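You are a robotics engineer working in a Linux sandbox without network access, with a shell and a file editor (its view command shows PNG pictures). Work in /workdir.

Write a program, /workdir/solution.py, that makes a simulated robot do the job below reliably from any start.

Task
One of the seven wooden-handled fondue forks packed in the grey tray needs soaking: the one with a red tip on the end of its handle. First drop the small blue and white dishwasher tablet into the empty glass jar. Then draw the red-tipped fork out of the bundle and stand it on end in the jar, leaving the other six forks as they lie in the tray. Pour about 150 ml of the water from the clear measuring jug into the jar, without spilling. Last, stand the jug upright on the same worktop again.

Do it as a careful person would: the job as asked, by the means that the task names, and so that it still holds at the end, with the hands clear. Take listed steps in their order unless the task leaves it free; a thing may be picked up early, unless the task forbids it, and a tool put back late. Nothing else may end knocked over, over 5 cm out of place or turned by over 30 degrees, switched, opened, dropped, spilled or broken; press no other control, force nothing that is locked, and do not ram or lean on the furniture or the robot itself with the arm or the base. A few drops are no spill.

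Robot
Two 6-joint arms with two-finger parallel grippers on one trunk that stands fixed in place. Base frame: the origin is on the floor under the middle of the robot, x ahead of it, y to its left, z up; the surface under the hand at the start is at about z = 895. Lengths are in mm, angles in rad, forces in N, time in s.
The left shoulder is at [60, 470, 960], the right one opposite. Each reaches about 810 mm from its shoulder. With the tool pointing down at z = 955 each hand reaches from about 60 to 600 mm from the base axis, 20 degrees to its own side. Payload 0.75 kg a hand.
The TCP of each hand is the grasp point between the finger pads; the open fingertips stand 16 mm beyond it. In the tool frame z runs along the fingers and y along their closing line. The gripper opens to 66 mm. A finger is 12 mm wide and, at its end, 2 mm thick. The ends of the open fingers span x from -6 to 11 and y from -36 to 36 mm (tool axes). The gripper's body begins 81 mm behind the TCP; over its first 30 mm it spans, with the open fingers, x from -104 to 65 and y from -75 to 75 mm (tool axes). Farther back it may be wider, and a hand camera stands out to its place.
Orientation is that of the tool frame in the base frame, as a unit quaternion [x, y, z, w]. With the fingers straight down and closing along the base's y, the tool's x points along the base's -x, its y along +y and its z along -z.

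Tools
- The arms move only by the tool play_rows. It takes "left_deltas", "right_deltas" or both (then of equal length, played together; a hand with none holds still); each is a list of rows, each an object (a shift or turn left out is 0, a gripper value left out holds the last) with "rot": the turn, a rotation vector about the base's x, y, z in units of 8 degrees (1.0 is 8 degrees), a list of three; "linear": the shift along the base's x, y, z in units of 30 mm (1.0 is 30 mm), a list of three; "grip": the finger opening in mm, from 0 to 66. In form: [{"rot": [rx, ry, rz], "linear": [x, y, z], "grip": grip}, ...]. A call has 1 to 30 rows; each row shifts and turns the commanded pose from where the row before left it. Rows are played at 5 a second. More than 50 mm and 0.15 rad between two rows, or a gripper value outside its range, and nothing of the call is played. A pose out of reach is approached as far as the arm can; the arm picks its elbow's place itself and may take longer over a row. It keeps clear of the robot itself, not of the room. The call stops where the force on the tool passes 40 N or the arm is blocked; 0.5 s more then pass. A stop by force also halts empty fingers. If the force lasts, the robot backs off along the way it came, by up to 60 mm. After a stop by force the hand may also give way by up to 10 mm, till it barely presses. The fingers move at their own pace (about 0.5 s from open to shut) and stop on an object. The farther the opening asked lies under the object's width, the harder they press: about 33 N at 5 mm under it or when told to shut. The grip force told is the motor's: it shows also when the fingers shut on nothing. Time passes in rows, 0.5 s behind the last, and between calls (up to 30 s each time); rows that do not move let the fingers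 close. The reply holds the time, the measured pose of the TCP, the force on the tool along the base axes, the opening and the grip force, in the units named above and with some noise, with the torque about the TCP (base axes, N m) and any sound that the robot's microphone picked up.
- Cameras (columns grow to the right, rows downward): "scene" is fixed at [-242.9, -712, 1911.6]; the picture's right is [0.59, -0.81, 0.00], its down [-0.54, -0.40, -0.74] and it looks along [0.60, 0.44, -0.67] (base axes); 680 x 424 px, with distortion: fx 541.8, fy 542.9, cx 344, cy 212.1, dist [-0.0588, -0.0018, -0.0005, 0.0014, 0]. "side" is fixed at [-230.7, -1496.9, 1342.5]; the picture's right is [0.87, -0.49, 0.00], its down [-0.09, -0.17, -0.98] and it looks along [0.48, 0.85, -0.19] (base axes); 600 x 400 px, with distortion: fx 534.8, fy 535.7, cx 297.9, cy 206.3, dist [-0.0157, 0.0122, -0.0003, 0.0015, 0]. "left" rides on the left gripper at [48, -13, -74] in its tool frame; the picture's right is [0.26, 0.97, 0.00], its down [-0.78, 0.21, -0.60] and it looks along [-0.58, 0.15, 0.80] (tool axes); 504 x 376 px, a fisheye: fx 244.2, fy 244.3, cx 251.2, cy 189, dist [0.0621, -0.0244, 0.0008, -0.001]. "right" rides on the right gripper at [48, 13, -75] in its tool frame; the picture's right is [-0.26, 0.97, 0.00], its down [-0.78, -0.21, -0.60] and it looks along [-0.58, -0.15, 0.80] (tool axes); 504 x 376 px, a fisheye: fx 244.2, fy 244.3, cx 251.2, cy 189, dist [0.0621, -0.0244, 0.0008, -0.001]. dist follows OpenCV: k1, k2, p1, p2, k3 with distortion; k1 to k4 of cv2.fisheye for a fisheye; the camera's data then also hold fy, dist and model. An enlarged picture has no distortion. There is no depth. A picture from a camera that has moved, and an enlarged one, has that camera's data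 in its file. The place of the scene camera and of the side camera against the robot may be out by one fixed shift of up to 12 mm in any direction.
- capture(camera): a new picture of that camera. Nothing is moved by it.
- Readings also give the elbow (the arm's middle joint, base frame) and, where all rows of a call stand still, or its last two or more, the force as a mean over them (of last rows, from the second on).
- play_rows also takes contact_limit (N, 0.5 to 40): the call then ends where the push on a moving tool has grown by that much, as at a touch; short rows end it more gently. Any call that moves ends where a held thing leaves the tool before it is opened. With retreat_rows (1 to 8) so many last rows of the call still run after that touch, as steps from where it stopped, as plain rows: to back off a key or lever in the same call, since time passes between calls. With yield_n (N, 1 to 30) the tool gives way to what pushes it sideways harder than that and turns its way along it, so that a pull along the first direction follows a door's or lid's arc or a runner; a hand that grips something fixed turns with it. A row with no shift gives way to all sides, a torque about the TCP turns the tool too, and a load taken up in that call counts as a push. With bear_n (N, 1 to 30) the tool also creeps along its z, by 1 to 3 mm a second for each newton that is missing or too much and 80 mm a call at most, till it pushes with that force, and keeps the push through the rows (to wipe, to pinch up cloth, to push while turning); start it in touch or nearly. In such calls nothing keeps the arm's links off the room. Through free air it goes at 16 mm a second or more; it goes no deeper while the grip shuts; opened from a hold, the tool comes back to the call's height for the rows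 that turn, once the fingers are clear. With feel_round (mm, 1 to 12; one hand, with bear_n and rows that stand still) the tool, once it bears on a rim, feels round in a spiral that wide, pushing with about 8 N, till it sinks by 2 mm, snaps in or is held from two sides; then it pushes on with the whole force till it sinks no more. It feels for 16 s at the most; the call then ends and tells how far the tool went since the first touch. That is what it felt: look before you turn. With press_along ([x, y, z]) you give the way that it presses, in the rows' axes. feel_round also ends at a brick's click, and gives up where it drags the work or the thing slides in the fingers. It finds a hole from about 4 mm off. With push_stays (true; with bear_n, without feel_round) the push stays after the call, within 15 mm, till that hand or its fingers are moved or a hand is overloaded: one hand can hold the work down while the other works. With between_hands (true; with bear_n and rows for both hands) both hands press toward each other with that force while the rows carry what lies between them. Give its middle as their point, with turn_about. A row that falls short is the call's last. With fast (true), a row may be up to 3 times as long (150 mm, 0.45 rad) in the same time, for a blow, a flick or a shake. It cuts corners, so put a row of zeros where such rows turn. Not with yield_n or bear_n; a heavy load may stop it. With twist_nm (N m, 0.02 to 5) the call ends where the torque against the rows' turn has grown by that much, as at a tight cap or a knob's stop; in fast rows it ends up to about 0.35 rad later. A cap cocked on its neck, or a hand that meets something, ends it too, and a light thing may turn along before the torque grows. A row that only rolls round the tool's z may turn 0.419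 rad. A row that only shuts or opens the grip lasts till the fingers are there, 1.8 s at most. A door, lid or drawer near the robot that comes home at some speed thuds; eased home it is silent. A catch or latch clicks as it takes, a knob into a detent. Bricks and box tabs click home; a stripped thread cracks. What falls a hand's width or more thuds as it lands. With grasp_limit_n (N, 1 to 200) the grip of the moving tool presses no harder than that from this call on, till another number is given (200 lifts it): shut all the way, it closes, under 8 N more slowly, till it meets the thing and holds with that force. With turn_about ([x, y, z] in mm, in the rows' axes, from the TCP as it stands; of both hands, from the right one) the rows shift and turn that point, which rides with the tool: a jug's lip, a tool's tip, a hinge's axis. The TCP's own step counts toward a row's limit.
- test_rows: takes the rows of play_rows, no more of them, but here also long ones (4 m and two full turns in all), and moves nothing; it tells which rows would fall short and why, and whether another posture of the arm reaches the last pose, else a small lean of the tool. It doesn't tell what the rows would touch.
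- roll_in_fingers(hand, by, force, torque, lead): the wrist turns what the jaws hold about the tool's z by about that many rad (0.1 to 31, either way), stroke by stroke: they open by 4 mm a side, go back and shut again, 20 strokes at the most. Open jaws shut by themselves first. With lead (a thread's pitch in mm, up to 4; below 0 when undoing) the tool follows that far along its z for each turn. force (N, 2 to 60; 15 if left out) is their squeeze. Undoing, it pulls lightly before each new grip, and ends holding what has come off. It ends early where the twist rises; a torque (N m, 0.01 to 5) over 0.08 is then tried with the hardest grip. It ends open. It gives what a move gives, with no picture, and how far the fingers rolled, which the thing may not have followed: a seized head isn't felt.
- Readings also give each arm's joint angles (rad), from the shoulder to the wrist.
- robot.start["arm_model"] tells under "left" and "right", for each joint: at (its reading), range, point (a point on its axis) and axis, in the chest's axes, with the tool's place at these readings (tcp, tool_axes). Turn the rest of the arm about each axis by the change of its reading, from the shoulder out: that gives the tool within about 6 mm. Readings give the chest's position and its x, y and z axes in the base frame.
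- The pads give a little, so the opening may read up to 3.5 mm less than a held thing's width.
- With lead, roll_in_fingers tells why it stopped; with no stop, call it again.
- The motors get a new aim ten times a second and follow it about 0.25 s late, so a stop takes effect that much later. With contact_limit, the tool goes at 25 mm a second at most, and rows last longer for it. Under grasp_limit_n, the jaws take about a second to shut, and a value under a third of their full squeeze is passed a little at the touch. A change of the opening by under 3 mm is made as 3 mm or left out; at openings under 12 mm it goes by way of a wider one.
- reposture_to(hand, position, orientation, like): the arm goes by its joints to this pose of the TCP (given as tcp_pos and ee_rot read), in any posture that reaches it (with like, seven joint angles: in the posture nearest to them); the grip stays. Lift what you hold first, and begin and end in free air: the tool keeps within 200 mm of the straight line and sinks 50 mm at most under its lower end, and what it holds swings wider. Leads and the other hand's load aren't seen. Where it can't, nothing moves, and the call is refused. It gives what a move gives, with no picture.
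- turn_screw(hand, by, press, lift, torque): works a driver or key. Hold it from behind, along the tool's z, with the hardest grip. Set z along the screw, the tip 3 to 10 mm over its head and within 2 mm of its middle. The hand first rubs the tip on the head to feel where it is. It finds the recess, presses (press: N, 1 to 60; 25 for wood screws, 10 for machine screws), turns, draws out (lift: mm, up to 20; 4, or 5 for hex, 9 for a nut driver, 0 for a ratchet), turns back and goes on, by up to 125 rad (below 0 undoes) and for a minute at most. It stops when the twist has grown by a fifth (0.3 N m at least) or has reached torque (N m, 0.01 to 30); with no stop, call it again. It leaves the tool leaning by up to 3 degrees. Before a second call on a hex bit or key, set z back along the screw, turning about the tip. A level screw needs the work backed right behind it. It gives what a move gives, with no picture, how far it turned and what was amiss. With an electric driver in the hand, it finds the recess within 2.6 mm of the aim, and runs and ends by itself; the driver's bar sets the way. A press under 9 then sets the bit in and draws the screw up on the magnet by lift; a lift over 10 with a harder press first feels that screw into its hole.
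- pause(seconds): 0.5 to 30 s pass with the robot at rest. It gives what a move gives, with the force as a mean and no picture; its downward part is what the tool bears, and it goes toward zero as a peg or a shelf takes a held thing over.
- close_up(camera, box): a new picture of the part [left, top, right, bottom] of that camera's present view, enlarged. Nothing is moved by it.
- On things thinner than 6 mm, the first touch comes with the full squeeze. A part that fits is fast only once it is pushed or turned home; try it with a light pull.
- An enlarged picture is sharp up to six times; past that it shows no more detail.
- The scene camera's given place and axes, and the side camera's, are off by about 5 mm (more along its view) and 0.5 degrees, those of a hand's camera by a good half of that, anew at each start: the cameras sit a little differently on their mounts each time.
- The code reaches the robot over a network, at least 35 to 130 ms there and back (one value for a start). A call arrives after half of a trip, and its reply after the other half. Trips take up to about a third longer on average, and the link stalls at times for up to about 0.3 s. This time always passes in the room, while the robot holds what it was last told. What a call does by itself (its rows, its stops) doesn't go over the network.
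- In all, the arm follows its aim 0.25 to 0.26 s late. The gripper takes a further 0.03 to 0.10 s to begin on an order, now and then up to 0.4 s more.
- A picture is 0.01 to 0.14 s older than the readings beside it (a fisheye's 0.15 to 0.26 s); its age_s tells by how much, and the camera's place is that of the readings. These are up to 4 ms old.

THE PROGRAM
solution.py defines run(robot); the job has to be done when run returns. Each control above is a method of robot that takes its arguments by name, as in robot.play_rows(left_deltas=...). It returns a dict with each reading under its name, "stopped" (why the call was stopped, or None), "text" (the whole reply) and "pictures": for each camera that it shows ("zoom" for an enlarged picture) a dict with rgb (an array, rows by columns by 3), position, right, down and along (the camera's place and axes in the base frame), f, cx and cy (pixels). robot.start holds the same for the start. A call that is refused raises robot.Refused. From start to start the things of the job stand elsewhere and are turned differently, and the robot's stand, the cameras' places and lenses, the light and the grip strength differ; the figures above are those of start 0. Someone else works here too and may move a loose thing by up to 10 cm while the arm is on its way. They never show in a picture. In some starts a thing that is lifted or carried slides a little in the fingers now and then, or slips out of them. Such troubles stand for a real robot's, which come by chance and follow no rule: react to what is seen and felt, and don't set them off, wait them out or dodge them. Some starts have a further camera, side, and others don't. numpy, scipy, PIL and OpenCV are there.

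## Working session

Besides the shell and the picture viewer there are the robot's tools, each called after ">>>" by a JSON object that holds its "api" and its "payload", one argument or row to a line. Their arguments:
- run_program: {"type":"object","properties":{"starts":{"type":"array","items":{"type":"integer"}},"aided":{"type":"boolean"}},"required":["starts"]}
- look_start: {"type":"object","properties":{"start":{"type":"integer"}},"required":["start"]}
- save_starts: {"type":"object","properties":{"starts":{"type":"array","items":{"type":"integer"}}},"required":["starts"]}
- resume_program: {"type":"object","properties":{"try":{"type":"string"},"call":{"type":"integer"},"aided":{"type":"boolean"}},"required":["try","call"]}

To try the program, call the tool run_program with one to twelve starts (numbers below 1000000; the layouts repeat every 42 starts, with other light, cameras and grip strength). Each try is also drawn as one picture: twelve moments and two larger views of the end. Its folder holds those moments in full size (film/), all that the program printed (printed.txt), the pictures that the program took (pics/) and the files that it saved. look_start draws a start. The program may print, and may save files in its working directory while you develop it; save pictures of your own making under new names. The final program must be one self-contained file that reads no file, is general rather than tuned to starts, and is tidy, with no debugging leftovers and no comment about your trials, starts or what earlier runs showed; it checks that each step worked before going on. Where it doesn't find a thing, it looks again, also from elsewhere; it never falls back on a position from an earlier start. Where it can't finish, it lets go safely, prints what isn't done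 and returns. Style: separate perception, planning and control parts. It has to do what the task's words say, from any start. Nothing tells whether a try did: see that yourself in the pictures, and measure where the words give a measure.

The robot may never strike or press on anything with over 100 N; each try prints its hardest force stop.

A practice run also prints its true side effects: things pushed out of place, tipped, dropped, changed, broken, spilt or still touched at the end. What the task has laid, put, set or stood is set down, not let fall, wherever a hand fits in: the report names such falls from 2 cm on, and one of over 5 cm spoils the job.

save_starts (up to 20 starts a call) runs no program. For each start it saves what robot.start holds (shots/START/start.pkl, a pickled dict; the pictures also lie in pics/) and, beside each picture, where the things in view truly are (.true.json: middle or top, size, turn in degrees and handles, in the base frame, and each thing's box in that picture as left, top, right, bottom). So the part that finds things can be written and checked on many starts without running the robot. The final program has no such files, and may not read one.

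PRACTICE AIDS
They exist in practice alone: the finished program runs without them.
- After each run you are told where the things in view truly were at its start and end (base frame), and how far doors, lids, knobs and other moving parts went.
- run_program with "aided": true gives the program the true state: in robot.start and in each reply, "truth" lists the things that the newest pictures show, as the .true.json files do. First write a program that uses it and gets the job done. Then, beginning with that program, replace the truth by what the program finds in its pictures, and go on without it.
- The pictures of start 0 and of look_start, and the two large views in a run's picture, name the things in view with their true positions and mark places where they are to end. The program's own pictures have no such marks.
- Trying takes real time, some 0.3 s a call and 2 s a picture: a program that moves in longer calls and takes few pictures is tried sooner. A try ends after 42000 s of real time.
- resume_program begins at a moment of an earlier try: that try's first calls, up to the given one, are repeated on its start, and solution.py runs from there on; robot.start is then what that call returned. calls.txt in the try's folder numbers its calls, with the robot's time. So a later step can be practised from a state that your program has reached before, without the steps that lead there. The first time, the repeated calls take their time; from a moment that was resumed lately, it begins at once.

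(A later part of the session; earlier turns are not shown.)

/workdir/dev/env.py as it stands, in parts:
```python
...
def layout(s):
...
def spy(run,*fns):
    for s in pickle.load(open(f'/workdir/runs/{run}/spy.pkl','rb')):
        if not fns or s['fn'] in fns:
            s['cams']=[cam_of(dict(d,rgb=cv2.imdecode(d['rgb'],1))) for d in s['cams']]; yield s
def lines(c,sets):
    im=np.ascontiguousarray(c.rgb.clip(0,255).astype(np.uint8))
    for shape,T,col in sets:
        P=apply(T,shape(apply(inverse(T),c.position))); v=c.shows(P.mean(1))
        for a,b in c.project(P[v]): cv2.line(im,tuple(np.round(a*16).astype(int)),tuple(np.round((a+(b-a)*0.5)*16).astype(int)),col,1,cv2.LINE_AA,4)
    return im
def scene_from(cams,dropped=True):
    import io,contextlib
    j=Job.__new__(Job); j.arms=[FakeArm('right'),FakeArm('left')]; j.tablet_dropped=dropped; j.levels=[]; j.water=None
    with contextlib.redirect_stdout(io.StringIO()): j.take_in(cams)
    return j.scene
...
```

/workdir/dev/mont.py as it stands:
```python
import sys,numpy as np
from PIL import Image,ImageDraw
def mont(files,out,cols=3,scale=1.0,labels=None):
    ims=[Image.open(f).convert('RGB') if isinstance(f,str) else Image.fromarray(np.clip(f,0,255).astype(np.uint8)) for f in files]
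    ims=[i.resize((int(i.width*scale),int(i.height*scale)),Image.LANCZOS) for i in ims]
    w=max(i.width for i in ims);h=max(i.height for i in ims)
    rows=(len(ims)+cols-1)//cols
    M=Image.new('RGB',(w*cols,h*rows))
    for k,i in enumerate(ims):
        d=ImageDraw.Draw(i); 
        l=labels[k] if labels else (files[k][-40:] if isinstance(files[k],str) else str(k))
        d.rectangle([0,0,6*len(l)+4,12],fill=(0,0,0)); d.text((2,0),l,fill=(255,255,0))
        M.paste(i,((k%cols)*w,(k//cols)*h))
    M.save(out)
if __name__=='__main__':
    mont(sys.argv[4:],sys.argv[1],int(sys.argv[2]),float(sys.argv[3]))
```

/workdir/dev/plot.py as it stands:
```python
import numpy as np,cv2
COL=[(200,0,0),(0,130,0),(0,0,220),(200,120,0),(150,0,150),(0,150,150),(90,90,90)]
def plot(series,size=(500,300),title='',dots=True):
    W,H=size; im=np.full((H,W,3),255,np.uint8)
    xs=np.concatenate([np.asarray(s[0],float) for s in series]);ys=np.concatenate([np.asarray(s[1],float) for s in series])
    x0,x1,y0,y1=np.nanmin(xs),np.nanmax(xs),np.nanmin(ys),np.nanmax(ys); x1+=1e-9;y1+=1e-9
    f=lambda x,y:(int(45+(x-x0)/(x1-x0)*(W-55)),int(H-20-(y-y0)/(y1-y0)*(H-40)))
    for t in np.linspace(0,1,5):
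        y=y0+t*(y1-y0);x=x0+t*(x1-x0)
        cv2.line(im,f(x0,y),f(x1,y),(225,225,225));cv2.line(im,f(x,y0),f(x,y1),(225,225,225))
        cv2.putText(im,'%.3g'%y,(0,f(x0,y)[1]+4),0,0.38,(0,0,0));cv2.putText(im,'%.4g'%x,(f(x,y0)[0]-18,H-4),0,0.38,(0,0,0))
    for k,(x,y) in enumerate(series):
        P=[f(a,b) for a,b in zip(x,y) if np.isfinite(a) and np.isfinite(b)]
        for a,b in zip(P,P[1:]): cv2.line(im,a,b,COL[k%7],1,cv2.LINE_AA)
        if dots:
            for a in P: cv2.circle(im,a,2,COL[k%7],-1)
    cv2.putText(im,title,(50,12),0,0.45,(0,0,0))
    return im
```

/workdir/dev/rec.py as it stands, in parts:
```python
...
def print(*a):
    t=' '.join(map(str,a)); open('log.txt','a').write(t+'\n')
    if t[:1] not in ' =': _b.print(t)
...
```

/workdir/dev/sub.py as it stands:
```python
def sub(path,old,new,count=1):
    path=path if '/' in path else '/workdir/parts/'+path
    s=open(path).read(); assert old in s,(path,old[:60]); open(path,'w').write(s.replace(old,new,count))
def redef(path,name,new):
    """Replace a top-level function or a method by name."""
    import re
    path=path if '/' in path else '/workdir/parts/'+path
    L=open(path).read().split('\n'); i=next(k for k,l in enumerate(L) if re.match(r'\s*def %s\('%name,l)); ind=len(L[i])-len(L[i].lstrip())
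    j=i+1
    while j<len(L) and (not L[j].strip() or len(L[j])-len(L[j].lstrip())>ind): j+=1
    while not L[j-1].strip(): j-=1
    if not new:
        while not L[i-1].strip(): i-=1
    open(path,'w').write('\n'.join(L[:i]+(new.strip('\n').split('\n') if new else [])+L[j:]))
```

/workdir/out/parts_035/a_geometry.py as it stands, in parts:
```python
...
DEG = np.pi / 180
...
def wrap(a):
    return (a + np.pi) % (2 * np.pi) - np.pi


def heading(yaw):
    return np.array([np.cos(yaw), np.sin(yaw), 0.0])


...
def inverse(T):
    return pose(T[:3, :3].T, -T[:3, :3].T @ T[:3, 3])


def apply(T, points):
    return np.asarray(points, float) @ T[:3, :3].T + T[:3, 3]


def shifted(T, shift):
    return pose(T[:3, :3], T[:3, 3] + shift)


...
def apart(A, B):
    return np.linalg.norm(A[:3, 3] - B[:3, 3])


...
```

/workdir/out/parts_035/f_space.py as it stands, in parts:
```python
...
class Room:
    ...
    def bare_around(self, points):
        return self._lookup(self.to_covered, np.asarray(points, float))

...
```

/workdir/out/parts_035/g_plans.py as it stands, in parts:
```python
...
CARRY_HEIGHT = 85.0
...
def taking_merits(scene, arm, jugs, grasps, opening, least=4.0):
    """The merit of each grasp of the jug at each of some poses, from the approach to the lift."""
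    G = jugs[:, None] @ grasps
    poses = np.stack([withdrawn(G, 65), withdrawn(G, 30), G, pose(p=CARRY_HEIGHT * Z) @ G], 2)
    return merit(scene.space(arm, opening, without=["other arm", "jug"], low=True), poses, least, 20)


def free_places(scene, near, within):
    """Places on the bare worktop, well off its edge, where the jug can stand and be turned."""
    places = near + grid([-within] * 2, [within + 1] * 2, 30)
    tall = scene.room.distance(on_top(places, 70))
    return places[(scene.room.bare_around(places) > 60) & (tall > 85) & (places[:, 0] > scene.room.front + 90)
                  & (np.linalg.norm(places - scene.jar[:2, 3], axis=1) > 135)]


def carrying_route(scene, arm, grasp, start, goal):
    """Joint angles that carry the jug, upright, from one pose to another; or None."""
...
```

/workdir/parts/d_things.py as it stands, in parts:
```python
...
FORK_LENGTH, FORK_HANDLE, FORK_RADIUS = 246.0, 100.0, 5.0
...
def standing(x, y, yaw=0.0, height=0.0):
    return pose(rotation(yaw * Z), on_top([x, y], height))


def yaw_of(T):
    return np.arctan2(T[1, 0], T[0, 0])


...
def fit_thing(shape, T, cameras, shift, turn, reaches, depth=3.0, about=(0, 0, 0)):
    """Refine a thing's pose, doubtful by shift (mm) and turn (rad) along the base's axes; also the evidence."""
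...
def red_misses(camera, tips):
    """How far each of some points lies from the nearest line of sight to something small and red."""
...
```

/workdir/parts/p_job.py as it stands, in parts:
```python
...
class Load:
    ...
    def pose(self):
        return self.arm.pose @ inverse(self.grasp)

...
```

```bash
cd /workdir && cat parts/f_space.py; cat dev/t_plan.py
```

```text
# ======================================================================================
# Planning: the free space, and ways through it
# ======================================================================================

LOW = 45.0  # nothing that lies on the front of the worktop stands higher
FINGER_BALLS = np.array([(3.5, 1, 11, 5.5), (4.5, 2.5, 1, 7.5), (5, 4, -11, 10), (6, 5.5, -26, 14), (8, 7, -44, 19)])
HAND_BALLS = np.array([(0, -58, -84, 23), (0, -20, -84, 26), (0, 20, -84, 26), (0, 58, -84, 23),
                       (-84, 0, -114, 30), (-45, 0, -125, 18), (0, 0, -118, 32), (0, 0, -162, 38)], float)


def balls(points, radius):
    points = np.asarray(points, float)
    return np.concatenate([points, np.broadcast_to(radius, points.shape[:-1])[..., None]], -1)


def placed(T, body):
    """A body at a pose, or at each of many poses."""
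    return balls(np.einsum("...ij,nj->...ni", T[..., :3, :3], body[:, :3]) + T[..., None, :3, 3], body[:, 3])


def gaps(body, other):
    """The least distance between two bodies."""
    a, b = body[..., :3], other[..., :3]
    squares = (a * a).sum(-1)[..., :, None] + (b * b).sum(-1)[..., None, :] - 2 * a @ np.swapaxes(b, -1, -2)
    return (np.sqrt(np.maximum(squares, 0)) - body[..., :, None, 3] - other[..., None, :, 3]).min((-1, -2), initial=np.inf)


TABLET_BALLS = balls([(-7, 0, 0), (7, 0, 0)], 16)
FORK_BALLS = balls(np.outer(np.linspace(4, FORK_LENGTH - 4, 18), Z), 7)
HANDLE_BALLS = balls(JUG_HANDLE, 9)
JUG_BALLS = np.concatenate([balls(ring(r, z, np.arange(8) * np.pi / 4), 16) for r, z in
                            ((30, 14), (32, 52), (33, 90), (35, 127))] + [HANDLE_BALLS, balls([(51, 0, 135)], 8)])


class Figure:
    """An arm as balls, with its fingers at some opening (None leaves them out) and with what it holds."""

    def __init__(self, arm, opening, held=NO_BALLS):
        self.kinematics = arm.kinematics
        camera = balls([apply(arm.mount, [0, 0, -8])], 17)
        fingers = [] if opening is None else [(FINGER_BALLS + [0, opening / 2, 0, 0]) * [1, side, 1, 1] for side in (-1, 1)]
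        self.hand = np.concatenate([HAND_BALLS, camera, *fingers, held])

    def at(self, q):
        """The links and the hand at joint angles (n, 6)."""
        elbow, wrist, T, _ = self.kinematics.chain(q)
        joints = np.stack([np.broadcast_to(self.kinematics.shoulder, elbow.shape), elbow, wrist], -2)
        shares = np.array([(1, 0, 0), (0.7, 0.3, 0), (0.35, 0.65, 0), (0, 1, 0), (0, 0.8, 0.2), (0, 0.6, 0.4),
                           (0, 0.4, 0.6), (0, 0.2, 0.8), (0, 0, 1)])
        return balls(shares @ joints, np.array([75, 50, 50, 50, 38, 36, 40, 36, 38])), placed(T, self.hand)

    def whole(self, q):
        return np.concatenate(self.at(np.atleast_2d(q)), 1).reshape(-1, 4)


def ease(kinematics, q):
    """1 in a comfortable posture, down to 0 at a joint's end, a straight wrist or a stretched elbow."""
    bend = q[..., 2] + kinematics.fore_zero - kinematics.upper_zero
    measures = [(kinematics.slack(q) - 0.04) / 0.25, (q[..., 4] - 0.2) / 0.35, (bend - 0.4) / 0.5]
    return np.nan_to_num(np.minimum(np.min(measures, 0), 1), nan=-1.0)


class Room:
    """What stands still: the wall, the cupboards over the worktop, and whatever hides the worktop's back half."""

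    CELL, TALL = 10, 260.0
    BACK_HALF, CUPBOARDS, WALL = 310, 230, 600  # from the worktop's front edge
    CUPBOARD_FOOT = 1375.0

    def __init__(self, front, covered):
        self.front, self.covered = front, covered
        back = map_cells(self.CELL)[..., 0] > front + self.BACK_HALF
        self.to_tall = ndimage.distance_transform_edt(~(covered & back)) * self.CELL - self.CELL
        self.to_covered = ndimage.distance_transform_edt(~covered) * self.CELL - self.CELL

    def _lookup(self, layer, points):
        cells = (points[..., :2] - MAP_FROM + 0.5) / self.CELL - 0.5
        return ndimage.map_coordinates(layer, np.moveaxis(cells, -1, 0), order=1, mode="nearest")

    def bare_around(self, points):
        return self._lookup(self.to_covered, np.asarray(points, float))

    def covered_near(self, centre, radius):
        """What lies on the worktop round a place, as balls."""
        cells = map_cells(self.CELL)[::2, ::2][self.covered[::2, ::2]]
        return balls(on_top(cells[np.linalg.norm(cells - centre[:2], axis=1) < radius], 15), 17)

    def distance(self, points):
        x, z = points[..., 0] - self.front, points[..., 2]
        return np.min([beside_or_over(self._lookup(self.to_tall, points), z - TOP - self.TALL),
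                       beside_or_over(self.CUPBOARDS - x, self.CUPBOARD_FOOT - z), self.WALL - x], 0)


def beside_or_over(beside, over):
    """The distance from a block, given how far a point lies beside it and over it."""
    return np.hypot(np.maximum(beside, 0), np.maximum(over, 0)) + np.minimum(np.maximum(beside, over), 0)


def shortest_way(points, passable):
    """The indices of points on the way from the first to the second, trying legs only as they are needed; or None."""
    lengths, passed = np.linalg.norm(points[:, None] - points, axis=-1) + 60, set()
    for _ in range(250):
        before = csgraph.dijkstra(lengths, indices=0, return_predecessors=True)[1]
        if before[1] < 0:
            break
        way = [1]
        while way[0]:
            way.insert(0, before[way[0]])
        for a, b in zip(way, way[1:]):
            if (a, b) not in passed and not passable(a, b):
                lengths[a, b] = lengths[b, a] = np.inf
                break
            passed.add((a, b))
        else:
            return way
    return None


class Space:
    """Where a figure may go among the room, upright vessels (pose, radius, height) and other bodies."""

    def __init__(self, figure, room, vessels=(), bodies=(), low=False):
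        self.figure, self.room, self.vessels, self.low = figure, room, vessels, low
        self.bodies = np.concatenate([NO_BALLS, *bodies])

    def clearance(self, q):
        """How far the figure is from touching anything, at joint angles (n, 6); -1 in a bad posture."""
        if len(q) > 200:
            return np.concatenate([self.clearance(part) for part in np.array_split(q, len(q) // 100)])
        result = np.full(len(q), -1.0)
        good = ease(self.figure.kinematics, q) > 0
        links, hand = self.figure.at(q[good])
        body = np.concatenate([links[:, 2:], hand], 1)
        points, height = body[..., :3], body[..., 2] - TOP
        distances = [self.room.distance(points)]
        if self.low:
            distances.append(beside_or_over(self.room.bare_around(points), height - LOW))
            distances.append(height + 20)
        else:
            distances.append(height - LOW)
        for T, radius, top in self.vessels:
            distances.append(beside_or_over(np.linalg.norm(points[..., :2] - T[:2, 3], axis=-1) - radius, height - top))
        result[good] = np.min([(np.min(distances, 0) - body[..., 3]).min(1), gaps(body, self.bodies),
                               gaps(hand, links[:, :7]) + 20], 0)
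        return result

    def route(self, start, goal, low, high, scale, joints=lambda states: states):
        """A short way between two states by way of others between low and high, as joint angles; or None.

        scale turns a state's numbers into something like mm; joints gives the joint angles of states.
        """
        def leg(a, b):
            return joints(np.linspace(a, b, int(np.abs((b - a) * scale).max() / 12) + 2))

        def passable(a, b, margin):
            """Whether a leg keeps the margin, or draws away from things where it has an end nearer to them."""
            q = leg(a, b)
            room, ahead = self.clearance(q), np.linspace(0, 0.1 * np.linalg.norm((b - a) * scale), len(q))
            least = np.minimum(np.minimum(room[0] + ahead, room[-1] + ahead[::-1]) - 2, margin)
            return np.all(room >= least) and np.abs(np.diff(q, axis=0)).max() < 0.25

        chance = np.random.default_rng(0)
        nearby = np.linspace(start, goal, 200) + chance.normal(size=(200, len(start))) * 110 / scale
        others = np.vstack([np.clip(nearby, low, high), chance.uniform(low, high, (500, len(start)))])
        room = self.clearance(joints(others))
        for margin in (35, 22, 12):
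            states = np.vstack([start, goal, others[room > margin + 5][:160]])
            way = shortest_way(states * scale, lambda a, b: passable(states[a], states[b], margin))
            if way is None:
                continue
            way = states[way]
            for share in (0.6, 0.4, 0.4, 0.2, 0.2, 0.1):  # pull the way tight
                for k in range(1, len(way) - 1):
                    state = way[k] + share * ((way[k - 1] + way[k + 1]) / 2 - way[k])
                    if self.clearance(joints(state[None]))[0] > margin and all(passable(state, way[j], margin) for j in (k - 1, k + 1)):
                        way[k] = state
            return np.concatenate([leg(a, b) for a, b in zip(way, way[1:])])
        return None

    def joint_route(self, start, goal):
        kinematics = self.figure.kinematics
        low, high = np.minimum(start, goal) - 0.6, np.maximum(start, goal) + 0.6
        low, high = np.maximum(low, kinematics.low), np.minimum(high, kinematics.high)
        return self.route(start, goal, low, high, np.array([450, 450, 350, 170, 200, 110]))
exec(open('/workdir/dev/env.py').read())
import time
def gn(g): return ('H' if g[2,3]<110 else 'R%d/'%round(np.arctan2(g[1,3],g[0,3])/DEG))+'az%d p%d'%(round(np.arctan2(g[1,2],g[0,2])/DEG),round(np.arcsin(-g[2,2])/DEG))
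for s in (map(int,sys.argv[1:]) if sys.argv[1:] else range(42)):
    sc=fake_scene(s); t=time.time(); out='%2d jar %s jug %s %4.0f|'%(s,sc.jar[:2,3],sc.jug[:2,3].round(),yaw_of(sc.jug)/DEG)
    pourers=find_pourers(sc)
    for k in range(3):
        p=plan_pour(sc,pourers,1.0)
        if p: break
        r=plan_restaging(sc,pourers)
        if r is None: out+=' NORESTAGE'; break
        out+=' %s %s %.1f-> %s %d |'%(r[0].side[0],gn(r[1]),taking_merits(sc,r[0],np.array([sc.jug,r[3]]),r[1][None],30).min(),r[3][:2,3].round(),round(yaw_of(r[3])/DEG)); sc.jug=r[3]
    d=0 if p is None else p[2]
    out+=' pour '+('NONE' if p is None else '%s %s dir%d %.1f %.1f'%(p[0].side[0],gn(p[1]),round(d/DEG),taking_merits(sc,p[0],sc.jug[None],p[1][None],30)[0,0],pouring_merits(sc,*p[:2]).max()))
    holds=footholds(d); sc=fake_scene(s)
    p=plan_fork(sc,holds); out+=' | fork '+('NONE' if p is None else '%s b%d %.1f'%(p[0].side[0],round(np.arccos(p[1][2,2])/DEG),plan_standing(sc,*p,holds)[0]))
    print(out,'%.0fs'%(time.time()-t))
```

```bash
cd /workdir && export OMP_NUM_THREADS=1 && python3 - <<'EOF'
exec(open('/workdir/dev/env.py').read())
A=[]
for s in range(42):
    L=layout(s); j=L['jug']; c=j[:2]-23.5*heading(j[2])[:2]
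    A.append([s,L['x0'],L['dy'],j[0]-L['x0'],c[0]-L['x0'],j[1]-L['dy'],L['jar'][0]-L['x0'],L['jar'][1]-L['dy']])
A=np.array(A); print(A[np.argsort(-A[:,3])].round().astype(int)[:14]); print(A.min(0),A.max(0))
for f in glob.glob('/workdir/shots/0/pics/*scene.true.json'):
    print([t for t in json.load(open(f))['things'] if 'worktop' in t['name']])
for run in ('035_start1068','035_start1056','035_start1052'):
    s=next(spy(run,'find_vessels')); sc=scene_from(s['cams'],False); L=layout(int(run.split('start')[1]))
    P=free_places(sc,np.array([500,0]),420); print(run,'front',sc.room.front,L['x0'],'dy',L['dy'],P.min(0),P.max(0),len(P))
EOF
```

```text
[[  23  230  -50  395  372 -216   63   94]
 [  18  280  -50  382  359 -106  229  205]
 [  27  230   50  381  358 -125  256   87]
 [  16  230 -100  374  354 -100  143  239]
 [  12  230 -100  366  346 -136  174   78]
 [  21  230 -100  350  373 -136  110   42]
 [   2  230 -100  347  370 -128   68  122]
 [  17  230  -50  346  335 -164  249   23]
 [   1  280 -100  345  356 -137  219  121]
 [   5  280    0  336  313 -188  160  -12]
 [  13  230  -50  335  313 -113  256  126]
 [  39  280 -100  326  303  -85  114  113]
 [  30  230 -100  317  294 -125  179  222]
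 [   7  280 -100  313  336 -118  197  205]]
[   0.    230.   -200.    235.95  238.   -252.59   63.    -73.  ] [ 41.   330.    50.   394.9  373.    90.07 288.   311.  ]
[{'name': 'right worktop', 'top': [480.0, -250.0, 895.0], 'size': [1000.0, 360.0], 'yaw': -90.0}]
035_start1068 front 281 280.0 dy -50.0 [ 380 -420] [620 270] 41
035_start1056 front 232 230.0 dy -100.0 [ 350 -420] [680 240] 52
035_start1052 front 227 230.0 dy -100.0 [ 320 -420] [560 240] 72
```

```bash
cd /workdir && export OMP_NUM_THREADS=1 && python3 - <<'EOF'
exec(open('/workdir/dev/sub.py').read())
redef('g_plans.py','plan_setting_down','''
def plan_setting_down(scene, arm, grasp, opening, place):
    """The pose at which the held jug is set down: the place meant for it, or else the nearest one that will do; or None."""
    spots = [T[:2, 3] for T in (place, scene.jug) if scene.room.bare_around(T[None, :2, 3])[0] > 40 and apart(T, scene.jar) > 110]
    spots += list(free_places(scene, place[:2, 3], 420))
    jugs = np.array([standing(*xy, yaw_of(place) + turn) for xy in spots for turn in np.arange(0, 360, 20) * DEG]).reshape(-1, 4, 4)
    changes = np.array([apart(jug, place) / 80 + 0.15 * abs(wrap(yaw_of(jug) - yaw_of(place))) for jug in jugs])
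    changes += 2 * (jugs[:, 0, 3] > scene.room.front + 375)  # not in among the things at the back
    scores = taking_merits(scene, arm, jugs, grasp[None], opening, 0)[:, 0] - changes + 3 * (changes < 1e-6)
    for k in np.argsort(-scores)[:min(np.isfinite(scores).sum(), 20)]:
        if carrying_route(scene, arm, grasp, arm.pose @ inverse(grasp), shifted(jugs[k], CARRY_HEIGHT * Z)) is not None:
            return jugs[k]
    return None
''')
exec(open('/workdir/dev/env.py').read())
import PIL.Image
rows=[]
for s in spy('035_start1068','held_fork'):
    T=s['args'][0]; print(s['i'],len(s['cams']),[np.round(red_misses(c,apply(T,np.outer(np.arange(-30,31.)+4.5,Z))).min(),1) for c in s['cams']])
    ims=[cv2.resize(lines(c,[(fork_outline,T,(0,255,0))]),(round(380*c.size[0]/c.size[1]),380)) for c in s['cams']]
    rows.append(np.hstack(ims))
PIL.Image.fromarray(np.vstack(rows)).save('out/m.png')
EOF
```

```text
132 4 [np.float64(inf), np.float64(inf), np.float64(293.4), np.float64(2.8)]
276 4 [np.float64(inf), np.float64(inf), np.float64(inf), np.float64(1.7)]
360 4 [np.float64(2.1), np.float64(1.3), np.float64(inf), np.float64(1.4)]
```

View /workdir/out/m.png

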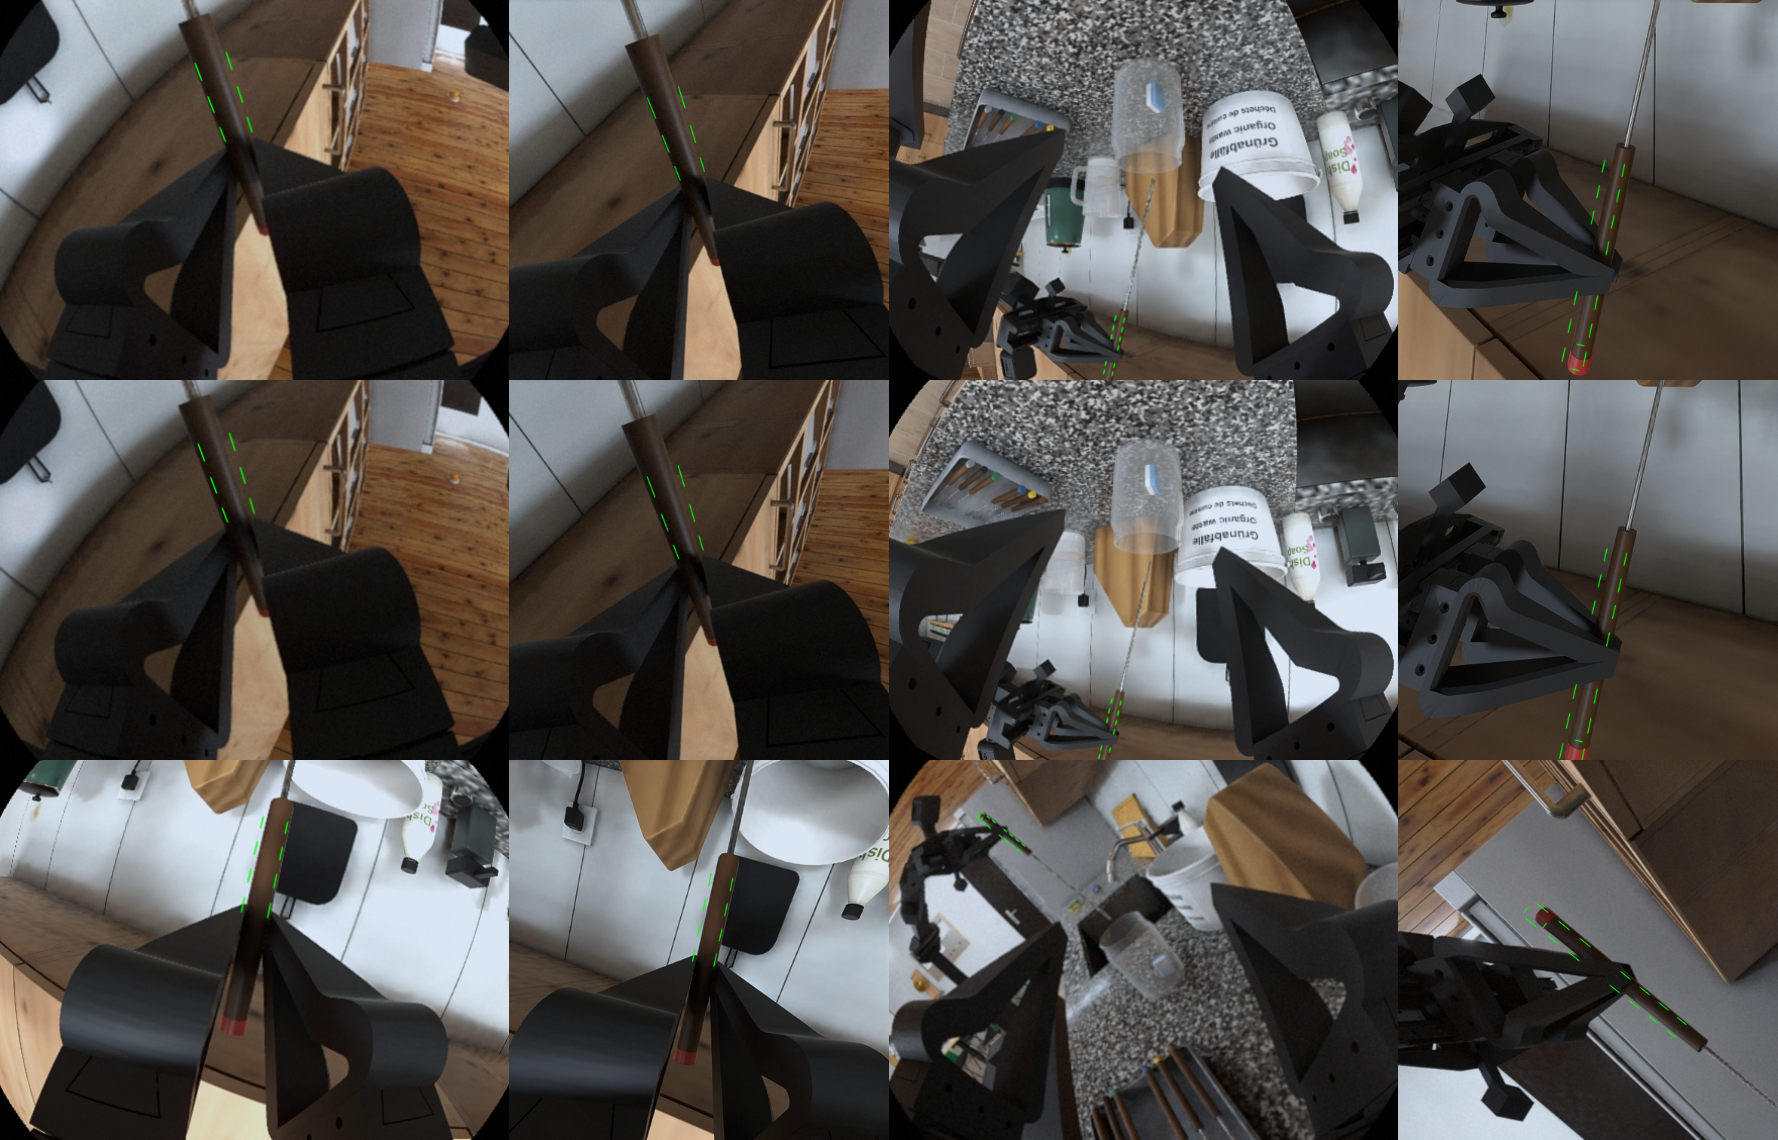

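```bash
cd /workdir && export OMP_NUM_THREADS=1 && python3 - <<'EOF'
exec(open('/workdir/dev/sub.py').read())
redef('d_things.py','held_fork','''
def held_fork(expected, cameras):
    """The fork in the fingers, where it may have slid or swivelled a little; None if its red tip is not there."""
    slides = np.arange(-30, 31.0)
    tips = apply(expected, np.outer(slides + 4.5, Z))
    votes = np.sum([np.maximum(1 - (red_misses(camera, tips) / 9) ** 2, 0) for camera in cameras], 0)
    if not votes.any():
        return None
    T = expected @ pose(p=slides[np.argmax(votes)] * Z)
    return fit_thing(fork_outline, T, cameras, 2, 0.06, (6, 3, 1.5), 2.0, about=FORK_HANDLE / 2 * Z)[0]
''')
exec(open('/workdir/dev/env.py').read())
for run in sorted(os.listdir('runs')):
  if run[:3] in('032','034','035') and os.path.exists(f'runs/{run}/spy.pkl'):
    for s in spy(run,'held_fork'):
        T=s['args'][0]; f=lambda r:None if r is None else (apply(inverse(T)@r,[[0,0,0],[0,0,246]])-[[0,0,0],[0,0,246]]).round(1).tolist()
        print(run,f(s['res']),f(held_fork(T,s['cams'])))
EOF
cat dev/calls.py; python3 dev/calls.py 035_start1068 183 206
```

```text
032_start1055 [[0.5, -2.6, 0.0], [2.2, 0.0, -0.0]] [[0.5, -2.6, 0.0], [2.2, 0.0, -0.0]]
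034_start1104 [[0.3, -3.4, -1.9], [2.9, 6.0, -2.1]] [[0.5, -3.2, -2.9], [2.2, 5.6, -3.1]]
034_start1107 [[1.8, -1.3, -5.0], [-0.6, -15.8, -5.4]] [[1.8, -1.4, -5.0], [-0.6, -15.7, -5.4]]
034_start1110 [[3.0, -1.2, -2.6], [-3.6, 1.1, -2.7]] [[2.9, -1.2, -2.5], [-3.5, 1.1, -2.6]]
035_start1052 [[-1.1, -1.8, -0.8], [2.9, 0.8, -0.9]] [[-1.1, -1.8, -0.8], [2.9, 0.8, -0.9]]
035_start1054 [[-0.3, -0.4, -1.1], [0.6, 1.5, -1.1]] [[-0.3, -0.4, -1.0], [0.5, 1.5, -1.1]]
035_start1056 [[1.4, -4.0, -0.0], [0.9, -0.1, -0.0]] [[-0.2, -4.6, -5.5], [4.8, 1.4, -5.6]]
035_start1059 [[-1.4, -4.1, -2.3], [-0.1, -2.7, -2.3]] [[-2.0, -3.9, 0.6], [0.7, -4.4, 0.6]]
035_start1063 [[-2.9, 2.8, -2.9], [-2.1, -5.4, -3.0]] [[-2.6, 2.8, -2.7], [-2.7, -5.4, -2.8]]
035_start1068 None [[4.1, -1.8, -4.2], [-2.5, -6.0, -4.4]]
035_start1068 None [[2.8, -1.9, -4.1], [2.4, -4.0, -4.1]]
035_start1068 [[-0.7, -2.3, 3.9], [-2.4, 2.1, 3.8]] [[-0.7, -2.3, 3.9], [-2.4, 2.1, 3.8]]
exec(open('/workdir/dev/env.py').read())
log=load_rec(sys.argv[1]); a,b=int(sys.argv[2]),int(sys.argv[3])
for i,(n,k,r) in enumerate(log):
    if a<=i<=b:
        h=[x for x in('left','right') if x+'_deltas' in k]
        if h:
            h=h[0]; d=30*np.sum([row.get('linear',[0,0,0]) for row in k[h+'_deltas']],0)
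            print(i,'%.1f'%r['time'],h[0],len(k[h+'_deltas']),'cmd',d.round(1),'tcp',r[h+'_tcp_pos'],'F',r[h+'_force'],'g',r[h+'_grip_width'],r[h+'_grip_force'],r['stopped'] or '',[l for l in r['text'].split('\n') if 'sound' in l.lower() or 'hear' in l.lower()] or '')
        else: print(i,n,k.get('camera',''))
183 pause 
184 capture left
185 close_up left
186 357.4 l 10 cmd [ -2.  -32.7 -31.3] tcp [404.4, -37.0, 968.3] F [-15.9, 21.4, -4.5] g 15.8 0.2  
187 358.4 l 2 cmd [ 1.3  1.9 -6.2] tcp [405.2, -38.1, 966.4] F [2.0, -1.5, 5.5] g 15.8 0.0  
188 359.4 l 2 cmd [ 0.3  1.  12.6] tcp [406.1, -37.6, 960.3] F [10.2, -14.4, 1.1] g 15.8 0.0  
189 360.4 l 2 cmd [-2.3 -0.9 -4.5] tcp [405.4, -38.4, 955.8] F [16.8, -18.4, 3.8] g 15.8 0.1  
190 pause 
191 capture left
192 close_up left
193 363.1 l 2 cmd [  0.6  -0.1 -24.6] tcp [404.9, -37.4, 950.3] F [0.2, 0.4, 4.6] g 15.8 0.1  
194 364.1 l 2 cmd [ 1.1 -1.1 -4.9] tcp [406.1, -38.3, 946.2] F [2.3, -2.6, 6.0] g 15.8 0.0  
195 365.2 l 2 cmd [-0.  -0.1 -4.9] tcp [405.2, -38.9, 939.8] F [-5.5, 5.9, 1.5] g 15.5 0.1  
196 366.2 l 2 cmd [ 1.2  0.8 -5.2] tcp [407.1, -38.7, 937.1] F [6.9, -7.3, 8.9] g 15.5 0.1  
197 367.2 l 2 cmd [-1.3  0.  -4.8] tcp [407.2, -38.9, 936.9] F [8.9, -9.9, 12.7] g 15.5 0.1  
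198 368.2 l 2 cmd [-0.9  0.9 -5.2] tcp [407.4, -39.1, 936.7] F [9.1, -9.1, 14.8] g 15.2 0.2  
199 369.1 l 2 cmd [-0.7 -0.5  2.2] tcp [407.3, -39.1, 936.7] F [0.6, 0.7, 8.0] g 15.2 0.0  
200 370.2 l 2 cmd [ 4.7 -1.2 22.2] tcp [406.7, -38.2, 936.7] F [-6.1, 6.0, -2.3] g 15.8 0.0  
201 pause 
202 pause 
203 374.6 l 8 cmd [-1.5 17.  35.4] tcp [406.9, -24.6, 959.3] F [14.4, -16.9, -0.8] g 15.8 0.1  
204 376.8 l 8 cmd [-1.6 15.  25.8] tcp [406.2, -10.3, 986.6] F [13.2, -15.1, -0.7] g 15.8 0.1  
205 380.9 l 17 cmd [ 13.2 392.  158.5] tcp [425.9, 382.8, 1163.0] F [14.3, -1.3, 7.6] g 15.8 0.1  
206 384.9 l 17 cmd [-248.9  311.7    0.9] tcp [172.1, 699.2, 1170.1] F [5.6, 10.6, 9.3] g 15.8 0.1  
```

```bash
cd /workdir && export OMP_NUM_THREADS=1 && python3 - <<'EOF'
exec(open('/workdir/dev/env.py').read())
import PIL.Image
rows=[]
for run in ('035_start1068',):
  for s in spy(run,'refind_fork'):
    if 180<s['i']<200 or s['i']>320:
        print(s['i'],s['res'][:3,3].round(1),s['res'][:3,2].round(3))
        c=s['cams'][1]; rows.append(cv2.resize(lines(c,[(fork_outline,s['res'],(0,255,0))]),(440,440)))
rows+=[np.zeros_like(rows[0])]*(-len(rows)%3)
PIL.Image.fromarray(np.vstack([np.hstack(rows[i:i+3]) for i in range(0,len(rows),3)])).save('out/m.png')
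EOF
python3 dev/calls.py 035_start1068 326 352;  python3 dev/calls.py 035_start1068 104 120
```

```text
186 [405.   -3.6 932. ] [ 0.01 -0.99 -0.12]
193 [405.6  -4.5 932. ] [-0.   -0.99 -0.12]
329 [404.9  -3.9 932.1] [ 0.01 -0.99 -0.12]
336 [405.3  -3.3 932.1] [ 0.01 -0.99 -0.12]
347 [404.7  -2.7 932. ] [ 0.01 -0.99 -0.13]
326 pause 
327 capture left
328 close_up left
329 599.8 l 10 cmd [ -0.4 -33.5 -30.1] tcp [404.8, -37.0, 969.2] F [-15.5, 19.5, -3.2] g 15.5 0.1  
330 600.8 l 2 cmd [-0.6  0.6 -6.4] tcp [406.2, -38.3, 967.7] F [3.5, -1.7, 4.6] g 15.5 0.0  
331 601.8 l 2 cmd [ 0.9  1.3 -6.7] tcp [405.5, -38.6, 962.1] F [3.0, -5.0, 7.4] g 15.5 0.1  
332 602.8 l 2 cmd [ 0.1  0.8 -6.1] tcp [405.9, -37.5, 955.8] F [2.6, -4.0, 7.7] g 15.5 0.1  
333 pause 
334 capture left
335 close_up left
336 605.5 l 2 cmd [-0.1  0.6 14.7] tcp [405.2, -37.3, 945.6] F [19.5, -22.5, 2.3] g 15.5 0.1  
337 606.5 l 2 cmd [ 0.5  0.8 -4.9] tcp [405.1, -36.2, 939.8] F [14.9, -17.3, -0.1] g 15.5 0.1  
338 607.5 l 2 cmd [  0.6  -0.  -24.4] tcp [407.0, -36.2, 936.0] F [12.9, -13.8, 8.2] g 15.5 0.1  
339 608.5 l 2 cmd [-2.5 -1.5 -4.5] tcp [407.0, -36.7, 935.4] F [6.9, -6.4, 7.4] g 15.2 0.1  
340 609.5 l 2 cmd [-1.9  0.6 -4.1] tcp [405.8, -36.0, 934.9] F [1.5, -0.3, 5.1] g 15.2 0.1  
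341 610.5 l 2 cmd [ 1.  -1.4 -2.8] tcp [406.1, -36.2, 934.5] F [-1.6, 5.3, 7.2] g 15.5 0.0  
342 611.5 l 2 cmd [-0.5 -0.8 -2.6] tcp [405.8, -36.6, 934.5] F [-10.5, 13.8, 5.2] g 15.2 0.1  
343 612.5 l 2 cmd [ 2.4  1.3 27. ] tcp [405.8, -36.1, 934.3] F [1.7, -2.3, -2.9] g 15.5 0.1  
344 pause 
345 capture left
346 close_up left
347 615.0 l 2 cmd [0 0 0] tcp [405.2, -36.2, 934.6] F [12.6, -15.9, 1.9] g 8.9 33.4  
348 617.2 l 8 cmd [-0.3  0.7 36.4] tcp [404.7, -35.6, 958.0] F [-0.8, -0.2, -9.1] g 8.9 33.2  
349 619.8 l 10 cmd [-0.6 -0.9 37.2] tcp [406.0, -36.8, 1022.7] F [-16.2, 20.4, -8.0] g 8.9 32.6  
350 624.1 l 18 cmd [ 58.9 119.1 153.2] tcp [468.5, 73.5, 1160.3] F [11.5, -13.0, 5.4] g 8.9 33.1  
351 628.4 l 18 cmd [ -0.9 109.8  77.4] tcp [468.7, 183.4, 1244.8] F [10.7, -11.5, 10.0] g 8.9 32.8  
352 632.6 r 18 cmd [333.9 275.8 -23.4] tcp [496.4, -416.9, 1155.1] F [0.1, -1.3, 6.2] g 65.7 0.0  
104 212.8 r 2 cmd [ -0.9   1.5 -24.7] tcp [406.2, -43.0, 963.8] F [2.5, 2.4, 4.0] g 15.8 0.1  
105 213.8 r 2 cmd [ 0.5  0.7 -7. ] tcp [406.7, -42.5, 958.0] F [3.4, 3.1, 5.3] g 15.8 0.0  
106 214.8 r 2 cmd [-0.4  0.6 -1.6] tcp [406.2, -41.4, 957.1] F [-8.2, -9.0, 0.1] g 15.8 0.2  
107 pause 
108 capture right
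109 close_up right
110 217.2 r 2 cmd [ 1.1 -4.  16. ] tcp [406.8, -44.8, 952.7] F [17.4, 20.1, 4.0] g 15.8 0.1  
111 218.2 r 2 cmd [-2.5  1.9 -5. ] tcp [405.5, -44.2, 947.9] F [18.5, 18.7, 2.7] g 15.8 0.0  
112 219.2 r 2 cmd [  0.6  -0.3 -22.7] tcp [405.4, -44.4, 944.1] F [4.8, 5.4, 5.5] g 15.8 0.0  
113 220.2 r 2 cmd [ 0.2  0.9 -4.9] tcp [405.7, -44.0, 940.8] F [-7.2, -6.3, -0.2] g 15.8 0.0  
114 221.2 r 2 cmd [ 0.3  0.2 -5. ] tcp [406.0, -43.4, 937.8] F [2.0, 1.9, 5.4] g 15.8 0.1  
115 222.2 r 2 cmd [ 1.5 -1.6 -5. ] tcp [406.1, -43.3, 933.4] F [2.4, 2.2, 6.1] g 15.8 0.0  
116 223.2 r 2 cmd [0.9 0.7 2.3] tcp [406.0, -43.4, 933.0] F [-11.0, -10.8, -0.7] g 15.8 0.0  
117 pause 
118 capture right
119 close_up right
120 225.7 r 2 cmd [0 0 0] tcp [406.3, -43.5, 932.9] F [-9.4, -8.4, 0.1] g 8.9 33.3  
```

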